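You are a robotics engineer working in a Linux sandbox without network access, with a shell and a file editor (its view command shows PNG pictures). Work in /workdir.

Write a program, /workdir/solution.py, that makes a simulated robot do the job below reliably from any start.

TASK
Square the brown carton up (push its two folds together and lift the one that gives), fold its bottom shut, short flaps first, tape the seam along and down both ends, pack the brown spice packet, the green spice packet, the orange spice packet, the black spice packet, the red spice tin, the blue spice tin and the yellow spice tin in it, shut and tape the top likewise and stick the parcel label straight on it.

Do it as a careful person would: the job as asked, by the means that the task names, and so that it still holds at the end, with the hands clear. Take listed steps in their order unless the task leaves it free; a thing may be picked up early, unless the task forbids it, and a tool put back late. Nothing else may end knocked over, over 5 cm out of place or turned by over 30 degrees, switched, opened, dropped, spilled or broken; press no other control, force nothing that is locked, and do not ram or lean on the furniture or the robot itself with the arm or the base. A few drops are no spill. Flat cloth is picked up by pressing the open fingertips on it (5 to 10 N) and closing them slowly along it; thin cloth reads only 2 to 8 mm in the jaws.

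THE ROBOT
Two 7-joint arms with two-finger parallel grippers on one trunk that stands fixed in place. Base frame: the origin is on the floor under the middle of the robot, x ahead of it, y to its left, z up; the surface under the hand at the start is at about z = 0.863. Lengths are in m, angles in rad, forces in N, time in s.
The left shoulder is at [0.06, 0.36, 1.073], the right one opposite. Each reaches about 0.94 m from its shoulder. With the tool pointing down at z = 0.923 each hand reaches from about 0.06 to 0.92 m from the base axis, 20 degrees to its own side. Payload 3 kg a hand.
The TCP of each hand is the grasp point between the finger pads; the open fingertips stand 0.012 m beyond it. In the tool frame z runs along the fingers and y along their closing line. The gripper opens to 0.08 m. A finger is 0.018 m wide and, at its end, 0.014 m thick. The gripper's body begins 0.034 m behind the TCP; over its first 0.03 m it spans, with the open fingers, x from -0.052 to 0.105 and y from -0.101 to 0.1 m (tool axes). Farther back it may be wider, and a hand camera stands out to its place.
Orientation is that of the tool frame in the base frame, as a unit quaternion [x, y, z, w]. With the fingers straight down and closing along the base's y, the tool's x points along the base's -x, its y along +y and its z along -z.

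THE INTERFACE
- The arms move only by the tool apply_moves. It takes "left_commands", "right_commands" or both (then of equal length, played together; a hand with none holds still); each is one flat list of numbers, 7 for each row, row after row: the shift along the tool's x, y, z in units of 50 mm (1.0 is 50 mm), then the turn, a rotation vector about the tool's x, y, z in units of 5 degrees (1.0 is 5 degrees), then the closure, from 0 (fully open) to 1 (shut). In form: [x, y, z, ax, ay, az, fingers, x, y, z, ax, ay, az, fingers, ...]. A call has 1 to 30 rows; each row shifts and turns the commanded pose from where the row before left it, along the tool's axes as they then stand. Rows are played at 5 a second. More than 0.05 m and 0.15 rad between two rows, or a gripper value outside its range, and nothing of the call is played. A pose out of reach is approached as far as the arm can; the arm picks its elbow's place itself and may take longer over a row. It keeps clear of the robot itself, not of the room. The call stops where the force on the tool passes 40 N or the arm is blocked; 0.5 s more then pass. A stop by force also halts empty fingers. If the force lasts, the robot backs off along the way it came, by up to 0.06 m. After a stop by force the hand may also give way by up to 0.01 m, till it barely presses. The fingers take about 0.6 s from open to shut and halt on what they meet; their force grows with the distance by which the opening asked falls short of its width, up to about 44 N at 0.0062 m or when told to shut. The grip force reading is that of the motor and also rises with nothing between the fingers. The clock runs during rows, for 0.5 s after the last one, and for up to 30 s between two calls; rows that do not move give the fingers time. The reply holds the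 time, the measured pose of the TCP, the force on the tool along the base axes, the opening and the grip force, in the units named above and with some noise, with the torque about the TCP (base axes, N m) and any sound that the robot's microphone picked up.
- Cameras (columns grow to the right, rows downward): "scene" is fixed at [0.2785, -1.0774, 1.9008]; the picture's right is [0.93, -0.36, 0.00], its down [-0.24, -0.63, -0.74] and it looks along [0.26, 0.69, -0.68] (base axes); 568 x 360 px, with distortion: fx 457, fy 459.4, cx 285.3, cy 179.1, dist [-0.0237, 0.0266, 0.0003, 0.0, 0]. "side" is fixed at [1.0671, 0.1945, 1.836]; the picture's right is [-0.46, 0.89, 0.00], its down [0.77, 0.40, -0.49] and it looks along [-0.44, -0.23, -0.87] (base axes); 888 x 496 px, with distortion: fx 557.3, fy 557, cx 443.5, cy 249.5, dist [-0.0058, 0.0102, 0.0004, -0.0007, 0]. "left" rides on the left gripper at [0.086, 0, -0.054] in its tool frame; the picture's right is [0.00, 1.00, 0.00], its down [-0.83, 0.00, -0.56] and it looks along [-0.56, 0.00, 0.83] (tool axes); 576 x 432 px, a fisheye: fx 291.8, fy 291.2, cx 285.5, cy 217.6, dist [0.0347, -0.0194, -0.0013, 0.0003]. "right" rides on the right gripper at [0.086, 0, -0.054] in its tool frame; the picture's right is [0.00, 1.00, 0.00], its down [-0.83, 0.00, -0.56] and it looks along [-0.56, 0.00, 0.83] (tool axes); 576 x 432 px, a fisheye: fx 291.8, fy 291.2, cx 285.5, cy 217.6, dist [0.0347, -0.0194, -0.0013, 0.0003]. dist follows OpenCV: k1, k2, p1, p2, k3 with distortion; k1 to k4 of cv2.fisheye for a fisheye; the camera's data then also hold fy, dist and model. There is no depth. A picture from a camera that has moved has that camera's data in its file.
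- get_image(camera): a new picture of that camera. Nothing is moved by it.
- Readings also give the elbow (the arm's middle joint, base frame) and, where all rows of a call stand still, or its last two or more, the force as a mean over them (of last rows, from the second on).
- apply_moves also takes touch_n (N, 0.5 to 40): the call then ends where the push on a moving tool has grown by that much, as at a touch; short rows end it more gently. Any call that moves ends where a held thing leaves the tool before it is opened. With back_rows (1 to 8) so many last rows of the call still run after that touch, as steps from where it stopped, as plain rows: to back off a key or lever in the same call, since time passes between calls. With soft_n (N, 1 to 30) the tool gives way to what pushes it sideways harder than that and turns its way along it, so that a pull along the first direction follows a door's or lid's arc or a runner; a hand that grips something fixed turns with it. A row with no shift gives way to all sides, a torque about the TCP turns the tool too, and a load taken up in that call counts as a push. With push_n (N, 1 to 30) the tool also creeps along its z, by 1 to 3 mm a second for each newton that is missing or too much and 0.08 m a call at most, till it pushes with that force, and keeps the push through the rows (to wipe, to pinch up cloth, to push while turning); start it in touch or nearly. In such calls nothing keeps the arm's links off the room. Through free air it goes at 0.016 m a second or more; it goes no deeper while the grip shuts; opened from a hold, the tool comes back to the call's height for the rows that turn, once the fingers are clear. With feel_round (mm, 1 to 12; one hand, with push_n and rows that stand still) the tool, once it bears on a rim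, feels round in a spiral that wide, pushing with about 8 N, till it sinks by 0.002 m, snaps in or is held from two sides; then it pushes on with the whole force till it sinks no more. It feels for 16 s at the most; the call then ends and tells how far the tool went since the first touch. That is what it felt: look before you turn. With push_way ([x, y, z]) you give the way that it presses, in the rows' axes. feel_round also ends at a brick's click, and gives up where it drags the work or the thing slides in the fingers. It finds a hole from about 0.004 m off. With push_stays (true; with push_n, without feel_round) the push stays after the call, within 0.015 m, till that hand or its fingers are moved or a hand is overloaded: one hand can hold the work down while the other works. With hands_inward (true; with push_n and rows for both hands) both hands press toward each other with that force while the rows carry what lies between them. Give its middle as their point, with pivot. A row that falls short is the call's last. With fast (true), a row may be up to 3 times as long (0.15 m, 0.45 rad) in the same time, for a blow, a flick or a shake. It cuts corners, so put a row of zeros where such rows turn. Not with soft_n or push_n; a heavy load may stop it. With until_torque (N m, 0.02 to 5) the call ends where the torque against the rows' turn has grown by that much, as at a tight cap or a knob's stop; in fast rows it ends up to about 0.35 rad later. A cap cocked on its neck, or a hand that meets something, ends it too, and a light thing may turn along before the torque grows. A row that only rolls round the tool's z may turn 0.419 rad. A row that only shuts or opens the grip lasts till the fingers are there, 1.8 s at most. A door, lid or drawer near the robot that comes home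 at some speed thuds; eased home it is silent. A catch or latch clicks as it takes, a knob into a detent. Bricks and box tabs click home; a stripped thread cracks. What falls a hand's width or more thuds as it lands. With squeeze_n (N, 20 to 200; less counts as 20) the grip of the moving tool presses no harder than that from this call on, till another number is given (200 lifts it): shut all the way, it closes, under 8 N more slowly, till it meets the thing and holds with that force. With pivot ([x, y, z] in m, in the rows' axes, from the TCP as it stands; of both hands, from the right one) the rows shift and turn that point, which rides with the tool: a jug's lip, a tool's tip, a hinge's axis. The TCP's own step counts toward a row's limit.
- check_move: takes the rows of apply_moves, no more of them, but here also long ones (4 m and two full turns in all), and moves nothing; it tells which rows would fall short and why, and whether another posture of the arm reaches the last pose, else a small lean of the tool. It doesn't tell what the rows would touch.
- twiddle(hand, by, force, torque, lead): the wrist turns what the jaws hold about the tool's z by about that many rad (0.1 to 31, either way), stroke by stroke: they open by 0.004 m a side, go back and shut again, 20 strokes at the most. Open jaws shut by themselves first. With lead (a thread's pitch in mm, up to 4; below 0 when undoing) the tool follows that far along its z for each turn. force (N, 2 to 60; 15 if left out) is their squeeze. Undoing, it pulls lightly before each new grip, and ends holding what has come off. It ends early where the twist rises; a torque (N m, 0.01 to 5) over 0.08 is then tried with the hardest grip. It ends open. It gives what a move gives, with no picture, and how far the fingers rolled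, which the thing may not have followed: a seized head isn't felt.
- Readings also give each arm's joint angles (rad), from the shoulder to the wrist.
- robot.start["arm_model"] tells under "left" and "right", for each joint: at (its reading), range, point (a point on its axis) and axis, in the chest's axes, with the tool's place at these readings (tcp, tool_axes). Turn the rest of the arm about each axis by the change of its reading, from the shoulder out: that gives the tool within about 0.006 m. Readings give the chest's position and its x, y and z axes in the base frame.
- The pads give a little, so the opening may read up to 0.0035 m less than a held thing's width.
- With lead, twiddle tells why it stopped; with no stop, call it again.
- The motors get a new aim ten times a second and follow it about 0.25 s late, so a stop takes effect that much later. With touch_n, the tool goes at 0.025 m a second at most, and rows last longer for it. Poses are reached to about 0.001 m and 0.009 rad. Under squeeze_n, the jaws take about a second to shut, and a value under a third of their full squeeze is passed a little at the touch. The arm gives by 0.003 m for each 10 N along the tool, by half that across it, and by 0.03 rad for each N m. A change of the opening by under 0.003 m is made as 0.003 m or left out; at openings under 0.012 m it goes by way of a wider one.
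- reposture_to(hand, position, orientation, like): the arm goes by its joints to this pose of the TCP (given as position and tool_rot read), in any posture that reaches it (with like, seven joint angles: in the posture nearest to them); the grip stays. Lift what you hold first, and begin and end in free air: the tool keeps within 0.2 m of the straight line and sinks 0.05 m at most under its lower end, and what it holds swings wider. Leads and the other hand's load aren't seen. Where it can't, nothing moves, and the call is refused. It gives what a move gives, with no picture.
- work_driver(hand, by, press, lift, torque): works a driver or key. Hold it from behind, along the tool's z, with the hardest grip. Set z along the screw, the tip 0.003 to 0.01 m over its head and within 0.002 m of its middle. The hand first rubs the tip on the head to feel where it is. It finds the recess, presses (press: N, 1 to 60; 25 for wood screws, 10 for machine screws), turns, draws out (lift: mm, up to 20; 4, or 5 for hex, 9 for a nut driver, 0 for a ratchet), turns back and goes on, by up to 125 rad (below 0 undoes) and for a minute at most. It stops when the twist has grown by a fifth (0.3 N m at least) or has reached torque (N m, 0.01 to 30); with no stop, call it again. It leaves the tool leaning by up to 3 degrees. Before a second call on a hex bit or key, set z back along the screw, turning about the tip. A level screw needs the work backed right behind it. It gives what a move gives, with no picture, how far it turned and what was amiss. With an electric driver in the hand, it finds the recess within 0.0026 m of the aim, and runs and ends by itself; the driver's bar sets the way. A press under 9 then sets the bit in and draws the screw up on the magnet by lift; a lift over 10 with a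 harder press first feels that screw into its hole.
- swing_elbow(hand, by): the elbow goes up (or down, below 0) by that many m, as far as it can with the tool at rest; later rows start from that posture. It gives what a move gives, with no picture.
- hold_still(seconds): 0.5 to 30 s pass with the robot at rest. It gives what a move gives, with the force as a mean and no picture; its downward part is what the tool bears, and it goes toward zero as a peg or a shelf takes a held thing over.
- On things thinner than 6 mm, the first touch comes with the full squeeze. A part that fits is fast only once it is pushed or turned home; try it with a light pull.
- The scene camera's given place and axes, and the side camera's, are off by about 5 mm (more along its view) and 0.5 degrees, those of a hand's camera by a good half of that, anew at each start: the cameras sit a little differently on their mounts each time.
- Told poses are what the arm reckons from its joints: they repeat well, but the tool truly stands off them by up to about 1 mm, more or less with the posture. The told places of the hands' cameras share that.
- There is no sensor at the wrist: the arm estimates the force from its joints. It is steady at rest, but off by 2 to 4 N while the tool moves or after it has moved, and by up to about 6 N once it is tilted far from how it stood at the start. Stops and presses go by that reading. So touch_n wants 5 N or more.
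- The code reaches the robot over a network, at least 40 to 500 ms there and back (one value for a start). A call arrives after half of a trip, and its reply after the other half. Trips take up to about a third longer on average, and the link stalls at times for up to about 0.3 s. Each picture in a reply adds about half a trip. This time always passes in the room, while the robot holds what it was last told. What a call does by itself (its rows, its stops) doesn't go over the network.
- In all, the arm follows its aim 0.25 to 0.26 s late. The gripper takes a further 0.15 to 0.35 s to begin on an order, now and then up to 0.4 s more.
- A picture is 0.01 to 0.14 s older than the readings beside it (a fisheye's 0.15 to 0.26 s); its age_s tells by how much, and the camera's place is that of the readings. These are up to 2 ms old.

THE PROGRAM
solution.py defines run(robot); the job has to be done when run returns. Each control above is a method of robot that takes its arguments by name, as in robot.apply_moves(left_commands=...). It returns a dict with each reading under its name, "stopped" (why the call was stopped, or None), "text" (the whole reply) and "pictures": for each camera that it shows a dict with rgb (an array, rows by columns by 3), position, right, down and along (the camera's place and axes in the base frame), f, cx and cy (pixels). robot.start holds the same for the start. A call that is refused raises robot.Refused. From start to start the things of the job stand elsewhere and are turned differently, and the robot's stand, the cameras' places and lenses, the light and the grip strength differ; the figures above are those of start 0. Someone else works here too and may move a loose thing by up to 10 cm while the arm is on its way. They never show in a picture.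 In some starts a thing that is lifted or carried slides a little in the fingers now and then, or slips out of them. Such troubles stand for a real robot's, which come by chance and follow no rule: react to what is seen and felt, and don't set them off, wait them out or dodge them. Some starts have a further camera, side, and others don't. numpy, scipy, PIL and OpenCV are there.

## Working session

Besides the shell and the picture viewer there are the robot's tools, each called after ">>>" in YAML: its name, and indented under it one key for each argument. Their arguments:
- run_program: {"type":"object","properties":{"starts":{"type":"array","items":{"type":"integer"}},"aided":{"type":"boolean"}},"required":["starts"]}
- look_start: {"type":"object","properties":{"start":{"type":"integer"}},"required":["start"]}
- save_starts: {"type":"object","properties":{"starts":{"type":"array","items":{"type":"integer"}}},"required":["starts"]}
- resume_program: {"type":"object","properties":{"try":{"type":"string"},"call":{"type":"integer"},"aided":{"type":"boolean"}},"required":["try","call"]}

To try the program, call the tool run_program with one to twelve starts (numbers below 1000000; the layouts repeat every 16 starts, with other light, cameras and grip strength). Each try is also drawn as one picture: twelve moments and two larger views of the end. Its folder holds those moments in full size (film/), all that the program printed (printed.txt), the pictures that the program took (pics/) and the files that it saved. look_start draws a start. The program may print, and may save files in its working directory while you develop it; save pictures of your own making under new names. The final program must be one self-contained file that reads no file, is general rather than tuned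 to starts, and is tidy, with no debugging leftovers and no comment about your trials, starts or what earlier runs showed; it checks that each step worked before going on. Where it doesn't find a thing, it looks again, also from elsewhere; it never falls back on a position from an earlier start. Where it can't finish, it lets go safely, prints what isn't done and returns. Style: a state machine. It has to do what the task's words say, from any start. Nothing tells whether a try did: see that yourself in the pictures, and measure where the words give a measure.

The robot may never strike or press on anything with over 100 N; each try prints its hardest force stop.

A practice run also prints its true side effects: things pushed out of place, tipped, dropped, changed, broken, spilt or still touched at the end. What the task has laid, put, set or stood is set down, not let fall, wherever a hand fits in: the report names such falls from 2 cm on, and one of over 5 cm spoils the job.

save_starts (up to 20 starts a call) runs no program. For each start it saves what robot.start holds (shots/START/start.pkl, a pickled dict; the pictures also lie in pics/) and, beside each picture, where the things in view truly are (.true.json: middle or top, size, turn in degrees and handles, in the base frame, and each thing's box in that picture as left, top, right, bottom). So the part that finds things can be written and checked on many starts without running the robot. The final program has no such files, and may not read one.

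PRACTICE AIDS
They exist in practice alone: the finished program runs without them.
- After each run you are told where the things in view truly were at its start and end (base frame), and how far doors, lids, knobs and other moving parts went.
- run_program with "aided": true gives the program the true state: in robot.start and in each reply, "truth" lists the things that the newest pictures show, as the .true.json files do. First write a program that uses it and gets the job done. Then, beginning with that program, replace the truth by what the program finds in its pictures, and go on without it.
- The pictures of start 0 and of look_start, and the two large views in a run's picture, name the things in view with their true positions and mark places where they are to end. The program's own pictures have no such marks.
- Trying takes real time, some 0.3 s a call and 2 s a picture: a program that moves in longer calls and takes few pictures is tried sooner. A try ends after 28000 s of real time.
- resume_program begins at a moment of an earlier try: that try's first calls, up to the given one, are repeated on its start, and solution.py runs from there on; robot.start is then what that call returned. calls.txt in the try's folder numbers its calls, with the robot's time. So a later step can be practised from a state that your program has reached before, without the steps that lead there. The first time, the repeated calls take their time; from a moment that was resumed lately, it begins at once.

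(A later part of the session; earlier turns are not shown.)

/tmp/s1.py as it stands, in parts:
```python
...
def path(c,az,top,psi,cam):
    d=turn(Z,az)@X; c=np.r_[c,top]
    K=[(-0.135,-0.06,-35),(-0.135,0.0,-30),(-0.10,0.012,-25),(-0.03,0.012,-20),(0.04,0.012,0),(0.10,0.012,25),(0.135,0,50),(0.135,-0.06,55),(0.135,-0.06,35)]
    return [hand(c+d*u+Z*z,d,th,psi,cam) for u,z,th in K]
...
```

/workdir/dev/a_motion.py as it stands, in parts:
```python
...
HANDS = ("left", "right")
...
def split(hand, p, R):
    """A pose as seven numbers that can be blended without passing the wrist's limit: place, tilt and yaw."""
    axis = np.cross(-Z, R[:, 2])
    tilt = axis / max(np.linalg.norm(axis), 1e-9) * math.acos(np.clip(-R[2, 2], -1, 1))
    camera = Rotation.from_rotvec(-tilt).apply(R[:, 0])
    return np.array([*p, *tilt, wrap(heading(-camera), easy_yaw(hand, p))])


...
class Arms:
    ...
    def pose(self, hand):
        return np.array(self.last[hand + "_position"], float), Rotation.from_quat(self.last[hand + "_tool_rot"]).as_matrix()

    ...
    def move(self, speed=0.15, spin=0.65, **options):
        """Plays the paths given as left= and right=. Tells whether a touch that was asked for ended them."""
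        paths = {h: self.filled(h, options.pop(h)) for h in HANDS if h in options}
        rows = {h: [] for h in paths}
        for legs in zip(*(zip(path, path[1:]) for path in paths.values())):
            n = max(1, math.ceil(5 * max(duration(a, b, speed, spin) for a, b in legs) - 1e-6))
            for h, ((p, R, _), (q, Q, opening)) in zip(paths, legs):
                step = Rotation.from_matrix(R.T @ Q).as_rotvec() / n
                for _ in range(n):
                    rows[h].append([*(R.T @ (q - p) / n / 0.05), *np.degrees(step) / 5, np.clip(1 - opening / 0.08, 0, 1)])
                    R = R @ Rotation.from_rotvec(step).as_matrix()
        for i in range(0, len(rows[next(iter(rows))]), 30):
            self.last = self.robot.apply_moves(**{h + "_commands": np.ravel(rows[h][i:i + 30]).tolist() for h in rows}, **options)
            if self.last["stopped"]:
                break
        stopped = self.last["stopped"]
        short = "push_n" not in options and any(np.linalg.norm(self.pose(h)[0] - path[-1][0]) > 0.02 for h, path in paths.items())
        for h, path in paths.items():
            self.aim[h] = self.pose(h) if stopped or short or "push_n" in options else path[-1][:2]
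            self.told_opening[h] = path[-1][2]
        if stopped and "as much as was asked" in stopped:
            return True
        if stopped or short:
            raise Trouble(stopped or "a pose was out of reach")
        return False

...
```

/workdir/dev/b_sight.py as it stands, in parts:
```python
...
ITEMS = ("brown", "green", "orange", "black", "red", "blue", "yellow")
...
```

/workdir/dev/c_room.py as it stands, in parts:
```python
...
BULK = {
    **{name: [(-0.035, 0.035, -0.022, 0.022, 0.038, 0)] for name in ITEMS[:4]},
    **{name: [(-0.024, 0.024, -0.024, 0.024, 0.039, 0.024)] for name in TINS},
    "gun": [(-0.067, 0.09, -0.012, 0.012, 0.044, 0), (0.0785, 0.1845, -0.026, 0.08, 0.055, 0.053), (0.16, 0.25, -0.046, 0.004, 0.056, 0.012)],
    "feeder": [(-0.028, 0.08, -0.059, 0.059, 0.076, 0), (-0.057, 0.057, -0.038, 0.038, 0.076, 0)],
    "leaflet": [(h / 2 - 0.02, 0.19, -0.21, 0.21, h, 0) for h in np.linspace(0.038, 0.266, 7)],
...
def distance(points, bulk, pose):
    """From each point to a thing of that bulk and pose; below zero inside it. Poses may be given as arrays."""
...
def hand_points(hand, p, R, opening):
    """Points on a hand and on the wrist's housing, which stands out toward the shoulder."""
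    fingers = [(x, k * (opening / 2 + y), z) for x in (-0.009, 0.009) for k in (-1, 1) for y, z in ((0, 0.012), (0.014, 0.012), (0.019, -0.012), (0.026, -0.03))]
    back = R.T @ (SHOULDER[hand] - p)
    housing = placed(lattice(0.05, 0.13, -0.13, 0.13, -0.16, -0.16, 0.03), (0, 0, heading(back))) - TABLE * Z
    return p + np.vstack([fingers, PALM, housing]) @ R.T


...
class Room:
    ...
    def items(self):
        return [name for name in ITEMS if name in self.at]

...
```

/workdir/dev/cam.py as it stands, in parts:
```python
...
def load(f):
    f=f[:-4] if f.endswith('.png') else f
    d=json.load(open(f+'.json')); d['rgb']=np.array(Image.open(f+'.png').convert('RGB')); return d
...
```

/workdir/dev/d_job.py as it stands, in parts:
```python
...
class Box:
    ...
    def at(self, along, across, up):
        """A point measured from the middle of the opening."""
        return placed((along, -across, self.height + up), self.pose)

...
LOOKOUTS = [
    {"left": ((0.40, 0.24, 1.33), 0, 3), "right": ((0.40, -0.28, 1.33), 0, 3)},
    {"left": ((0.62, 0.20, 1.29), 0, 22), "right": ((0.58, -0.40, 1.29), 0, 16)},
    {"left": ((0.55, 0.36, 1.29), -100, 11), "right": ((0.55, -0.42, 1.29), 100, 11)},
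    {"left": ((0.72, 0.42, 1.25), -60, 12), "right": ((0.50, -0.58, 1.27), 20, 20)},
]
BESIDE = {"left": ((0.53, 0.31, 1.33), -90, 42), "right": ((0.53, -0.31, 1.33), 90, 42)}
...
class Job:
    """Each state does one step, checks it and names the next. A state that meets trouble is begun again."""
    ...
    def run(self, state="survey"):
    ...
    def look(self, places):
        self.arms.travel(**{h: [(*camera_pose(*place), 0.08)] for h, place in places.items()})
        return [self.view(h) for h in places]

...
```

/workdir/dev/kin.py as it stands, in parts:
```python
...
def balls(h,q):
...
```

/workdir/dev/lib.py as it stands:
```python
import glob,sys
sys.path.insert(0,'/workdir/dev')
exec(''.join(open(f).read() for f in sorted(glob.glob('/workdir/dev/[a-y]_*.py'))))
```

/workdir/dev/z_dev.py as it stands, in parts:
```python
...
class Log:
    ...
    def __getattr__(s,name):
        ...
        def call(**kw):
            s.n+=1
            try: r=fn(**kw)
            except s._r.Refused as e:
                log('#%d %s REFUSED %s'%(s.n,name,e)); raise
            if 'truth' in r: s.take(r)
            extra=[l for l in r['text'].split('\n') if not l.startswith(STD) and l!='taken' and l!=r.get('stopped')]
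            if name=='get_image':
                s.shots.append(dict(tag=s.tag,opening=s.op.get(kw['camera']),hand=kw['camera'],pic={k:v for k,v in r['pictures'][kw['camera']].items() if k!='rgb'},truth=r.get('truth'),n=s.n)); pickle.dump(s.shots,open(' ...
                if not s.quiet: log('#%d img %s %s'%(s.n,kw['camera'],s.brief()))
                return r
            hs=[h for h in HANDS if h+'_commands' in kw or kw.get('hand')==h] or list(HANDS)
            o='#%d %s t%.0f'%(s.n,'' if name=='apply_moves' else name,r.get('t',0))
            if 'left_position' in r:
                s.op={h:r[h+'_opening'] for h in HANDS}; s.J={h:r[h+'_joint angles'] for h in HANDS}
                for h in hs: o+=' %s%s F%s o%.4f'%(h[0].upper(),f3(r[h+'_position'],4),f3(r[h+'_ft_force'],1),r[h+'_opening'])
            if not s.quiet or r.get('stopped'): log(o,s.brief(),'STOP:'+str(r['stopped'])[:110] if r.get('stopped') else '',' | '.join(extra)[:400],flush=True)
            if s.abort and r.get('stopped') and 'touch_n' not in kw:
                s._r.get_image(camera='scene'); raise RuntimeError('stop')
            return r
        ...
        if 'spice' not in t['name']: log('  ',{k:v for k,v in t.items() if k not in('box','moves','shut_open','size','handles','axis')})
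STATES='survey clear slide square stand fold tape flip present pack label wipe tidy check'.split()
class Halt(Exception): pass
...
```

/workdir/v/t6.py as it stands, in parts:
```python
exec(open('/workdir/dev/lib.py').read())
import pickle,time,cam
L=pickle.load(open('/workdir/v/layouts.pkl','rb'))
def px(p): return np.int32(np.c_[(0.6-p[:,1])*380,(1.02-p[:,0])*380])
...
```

>>> run_program:
  starts: [18]
  aided: true

```text
start 18: the program crashed; ended at 14 s after 9 calls; force stops 0; side effects: none; picture: runs/047_start18/film.png
truly, at the start (base frame, m): brown carton middle [0.689, -0.019, 0.865], turned -90.0 degrees; spice packet middle [0.726, 0.163, 0.882], turned -81.0 degrees; brown carton inside top [0.644, -0.019, 0.951], turned -90.0 degrees; spice packet middle [0.905, 0.153, 0.882], turned -33.0 degrees; spice packet middle [0.818, 0.232, 0.882], turned -5.0 degrees; spice packet middle [0.631, 0.359, 0.882], turned -154.0 degrees; spice tin middle [0.589, 0.224, 0.882], turned 125.0 degrees; spice tin middle [0.443, 0.213, 0.882], turned -155.0 degrees; spice tin middle [0.667, 0.278, 0.882], turned -15.0 degrees; parcel label middle [0.746, -0.591, 0.938], turned -89.0 degrees; brown carton back bottom flap middle [0.596, -0.19, 0.875], turned to 0.0 degrees (shut 90.0, open 0.0); brown carton right bottom flap middle [0.601, -0.225, 0.868], turned to -0.0 degrees (shut 90.0, open 0.0); brown carton front bottom flap middle [0.595, -0.02, 0.865], turned to 0.0 degrees (shut 90.0, open 0.0); brown carton left bottom flap middle [0.598, 0.015, 0.872], turned to 0.0 degrees (shut 90.0, open 0.0); brown carton back wall middle [0.69, -0.189, 0.875], turned to 178.0 degrees (shut 90.0, open 0.0); brown carton left wall middle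 [0.688, 0.016, 0.872], turned to 2.0 degrees (shut 90.0, open 0.0)
truly, at the end (base frame, m): brown carton middle [0.689, -0.019, 0.865], turned -90.0 degrees; spice packet middle [0.726, 0.163, 0.882], turned -81.0 degrees; brown carton inside top [0.644, -0.019, 0.951], turned -90.0 degrees; spice packet middle [0.905, 0.153, 0.882], turned -33.0 degrees; spice packet middle [0.818, 0.232, 0.882], turned -5.0 degrees; spice packet middle [0.631, 0.359, 0.882], turned -154.0 degrees; spice tin middle [0.589, 0.224, 0.882], turned 125.0 degrees; spice tin middle [0.443, 0.213, 0.882], turned -155.0 degrees; spice tin middle [0.667, 0.278, 0.882], turned -15.0 degrees; parcel label middle [0.746, -0.591, 0.938], turned -89.0 degrees; red tape gun middle [0.645, -0.414, 0.892], turned 9.0 degrees; brown carton right bottom flap middle [0.601, -0.225, 0.868], turned to -0.0 degrees (shut 90.0, open 0.0); brown carton back bottom flap middle [0.596, -0.19, 0.875], turned to 0.0 degrees (shut 90.0, open 0.0); brown carton back wall middle [0.69, -0.189, 0.875], turned to 178.0 degrees (shut 90.0, open 0.0); brown carton left bottom flap middle [0.598, 0.015, 0.872], turned to 0.0 degrees (shut 90.0, open 0.0); brown carton right top flap middle [0.78, -0.223, 0.868], turned to -0.0 degrees (shut 90.0, open 0.0)
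truly, parts that move: brown carton back bottom flap turns from 90 (shut) to 0 (open) degrees: 0 at the start, 0 to 0 on the way, 0 at the end; brown carton right bottom flap turns from 90 (shut) to 0 (open) degrees: -0 at the start, -0 to -0 on the way, -0 at the end; brown carton front bottom flap turns from 90 (shut) to 0 (open) degrees: 0 at the start, 0 to 0 on the way, 0 at the end; brown carton left bottom flap turns from 90 (shut) to 0 (open) degrees: 0 at the start, 0 to 0 on the way, 0 at the end; brown carton back wall turns from 90 (shut) to 0 (open) degrees: 178 at the start, 178 to 178 on the way, 178 at the end; brown carton left wall turns from 90 (shut) to 0 (open) degrees: 2 at the start, 2 to 2 on the way, 2 at the end; brown carton left top flap turns from 90 (shut) to 0 (open) degrees: 0 at the start, 0 to 0 on the way, 0 at the end; brown carton right top flap turns from 90 (shut) to 0 (open) degrees: -0 at the start, -0 to -0 on the way, -0 at the end
Traceback (most recent call last):
  File "solution.py", line 1211, in run
    def run(robot): dev(robot,until='tape')
                    ~~~^^^^^^^^^^^^^^^^^^^^
  File "solution.py", line 1207, in dev
    try: j.run(state)
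         ~~~~~^^^^^^^
  File "solution.py", line 671, in run
    state, self.attempt = getattr(self, state)(), 0
                          ~~~~~~~~~~~~~~~~~~~~^^
  File "solution.py", line 1190, in call
    try: return fn()
                ~~^^
  File "solution.py", line 754, in survey
    missing += [name] * (score < 1.3 * SEEN)
               ~~~~~~~^~~~~~~~~~~~~~~~~~~~~~
TypeError: can't multiply sequence by non-int of type 'numpy.bool'
```

```bash
cd /workdir && sed -i 's/missing += \[name\] \* (score < 1.3 \* SEEN)/missing += [name] if score < 1.3 * SEEN else []/' dev/d_job.py && cat > dev/mock.py <<'E'
"""mock.py LAYOUT..: dry run with ideal vision; reports IK trouble and hand/obstacle overlaps"""
exec(open('/workdir/dev/lib.py').read())
import pickle,kin,sys,collections
L=pickle.load(open('/workdir/v/layouts.pkl','rb'))
class Mock:
    class Refused(Exception): pass
    def __init__(s):
        st=kin._s; s.q={h:np.array(st[h+'_joint angles']) for h in HANDS}; s.P={h:kin.ARM[h].fk(s.q[h])[:2] for h in HANDS}; s.o=dict.fromkeys(HANDS,0.08); s.t=0; s.n=0; s.pics=0; s.f=0
        s.start=s.reply(); s.bad={}; s.state=''
    def reply(s,stop=None):
        r={'stopped':stop,'text':'heard: rip'}
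        for h in HANDS:
            o=s.o[h]
            if o<0.001: o={'clear':0.043,'pack':0.043,'tape':0.022}.get(s.state,0.003)
            r.update({h+'_position':s.P[h][0],h+'_tool_rot':Rotation.from_matrix(s.P[h][1]).as_quat(),h+'_opening':o,h+'_ft_force':[0,0,s.n*4.0],h+'_grip_force':30})
        return r
    def note(s,k,v):
        k=(s.state,k)
        if k not in s.bad or v[0]<s.bad[k][0]: s.bad[k]=v
    def apply_moves(s,**kw):
        s.n+=1; R_={h:np.reshape(kw[h+'_commands'],(-1,7)) for h in HANDS if h+'_commands' in kw}
        for i in range(len(next(iter(R_.values())))):
            s.t+=0.2
            for h,rows in R_.items():
                r=rows[i]; assert np.linalg.norm(r[:3])<=1.0001 and np.linalg.norm(r[3:6])*math.radians(5)<=0.15001,r
                if 'touch_n' in kw: s.t+=max(0,np.linalg.norm(r[:3])*0.05/0.025-0.2)/len(R_)
                p,R=s.P[h]; p=p+R@r[:3]*0.05; R=R@Rotation.from_rotvec(np.radians(r[3:6]*5)).as_matrix(); s.P[h]=(p,R); s.o[h]=0.08*(1-r[6])
                if IK:
                    q,ok=kin.ARM[h].ik(p,R,s.q[h],it=25,pull=0.1); s.q[h]=q
                    if not ok: s.note(h+' ik',(-round(float(np.linalg.norm(kin.ARM[h].fk(q)[0]-p)),3),s.n,np.round(p,2).tolist(),np.round(q,1).tolist()))
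                pts=hand_points(h,p,R,s.o[h])
                for n in s.job.room.at:
                    if n in('flat','open') or (n in ITEMS and s.state in('clear','pack')) or (n=='gun' and s.state=='tape' and h=='right') or (n=='feeder' and s.state=='label'): continue
                    d=distance(pts,BULK[n],s.job.room.at[n]).min()
                    if d<0.004: s.note(h+' '+n,(round(float(d),3),s.n))
            if IK and i%2==0:
                g=kin.gap(*(kin.balls(h,s.q[h]) for h in HANDS))
                if g<0.0: s.note('arms',(round(float(g),3),s.n))
        s.t+=0.7
        return s.reply('as much as was asked' if 'touch_n' in kw and s.state=='slide' else None)
    def hold_still(s,seconds): s.t+=seconds; return s.reply()
IK='noik' not in sys.argv
for k in [int(a) for a in sys.argv[1:] if a.isdigit()]:
    m=Mock(); j=Job(m); m.job=j; at,near,left=L[k]
    def view(h): m.pics+=1
    j.view=view; globals().update(refine=lambda v,s,p,*a:(np.array(p,float),0.5))
    def survey():
        for pl in LOOKOUTS[:3]: j.look(pl)
        j.room.at=dict(at); j.room.edges=(near,min(left,max(at[n][1] for n in ITEMS)+0.1)); return 'clear'
    j.survey=survey; j.find_items=lambda v:[]
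    def fc(shapes,near):
        j.look(BESIDE); K=list(shapes); return np.array(near,float),(77 if 77 in K else K[-1])
    j.find_carton=fc
    for name in 'survey clear slide square stand fold tape flip present pack label'.split():
        def w(name=name,fn=getattr(j,name)):
            m.state=name; return fn()
        setattr(j,name,w)
    if os.path.exists('/workdir/dev/mockhook.py') if (os:=__import__('os')) else 0: exec(open('/workdir/dev/mockhook.py').read())
    j.run(); print(k,'t=%.0f calls %d pics %d'%(m.t,m.n,m.pics))
    for key,v in m.bad.items(): print('   ',*key,v)
E
time python3 dev/mock.py 2
```

```text
2 t=796 calls 277 pics 63
    square left yellow (0.003, 29)
    flip left green (-0.011, 102)
    tape right ik (-0.013, 257, [0.26, 0.07, 1.04], [0.2, -0.6, 1.1, 2.8, 2.9, 0.8, -0.4])
real	0m14.459s
user	0m14.444s
sys	0m0.088s
```

```bash
cd /workdir; ls; ls dev runs | head -100; wc -l dev/*.py
```

```text
__pycache__
dev
pics
runs
shots
solution.py
start0
v
dev:
a_motion.py
b_sight.py
base0.py
c_room.py
cam.py
d_job.py
data.py
kin.py
last.sh
lay.py
lg.sh
lib.py
mk.sh
mock.py
mont.py
old_job.txt
res.py
sm.sh
sum.py
z_dev.py

runs:
002_start13
003_start13
004_start12
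005_start12
006_start12
007_start12
008_start12
009_start12
010_start12
011_start12
012_start12
013_start12
014_start12
015_start12
016_start12
017_start12
018_start12
019_start12
020_start12
021_start12
022_start12
023_start12
024_start12
025_start12
026_start12
027_start12
028_start12
029_start12
030_start12
031_start12
032_start12
033_start12
034_start12
035_start12
036_start12
037_start12
038_start12
039_start12
040_start12
041_start12
043_start16
044_start17
044_start18
044_start19
044_start20
044_start21
044_start22
044_start23
044_start24
045_start18
045_start19
045_start21
045_start24
046_start37
046_start39
046_start41
046_start42
046_start43
046_start44
046_start45
046_start46
046_start47
047_start18
  161 dev/a_motion.py
  235 dev/b_sight.py
   43 dev/base0.py
  177 dev/c_room.py
   38 dev/cam.py
  553 dev/d_job.py
   21 dev/data.py
   53 dev/kin.py
   22 dev/lay.py
    3 dev/lib.py
   60 dev/mock.py
   15 dev/mont.py
    7 dev/res.py
   12 dev/sum.py
   84 dev/z_dev.py
 1484 total
```

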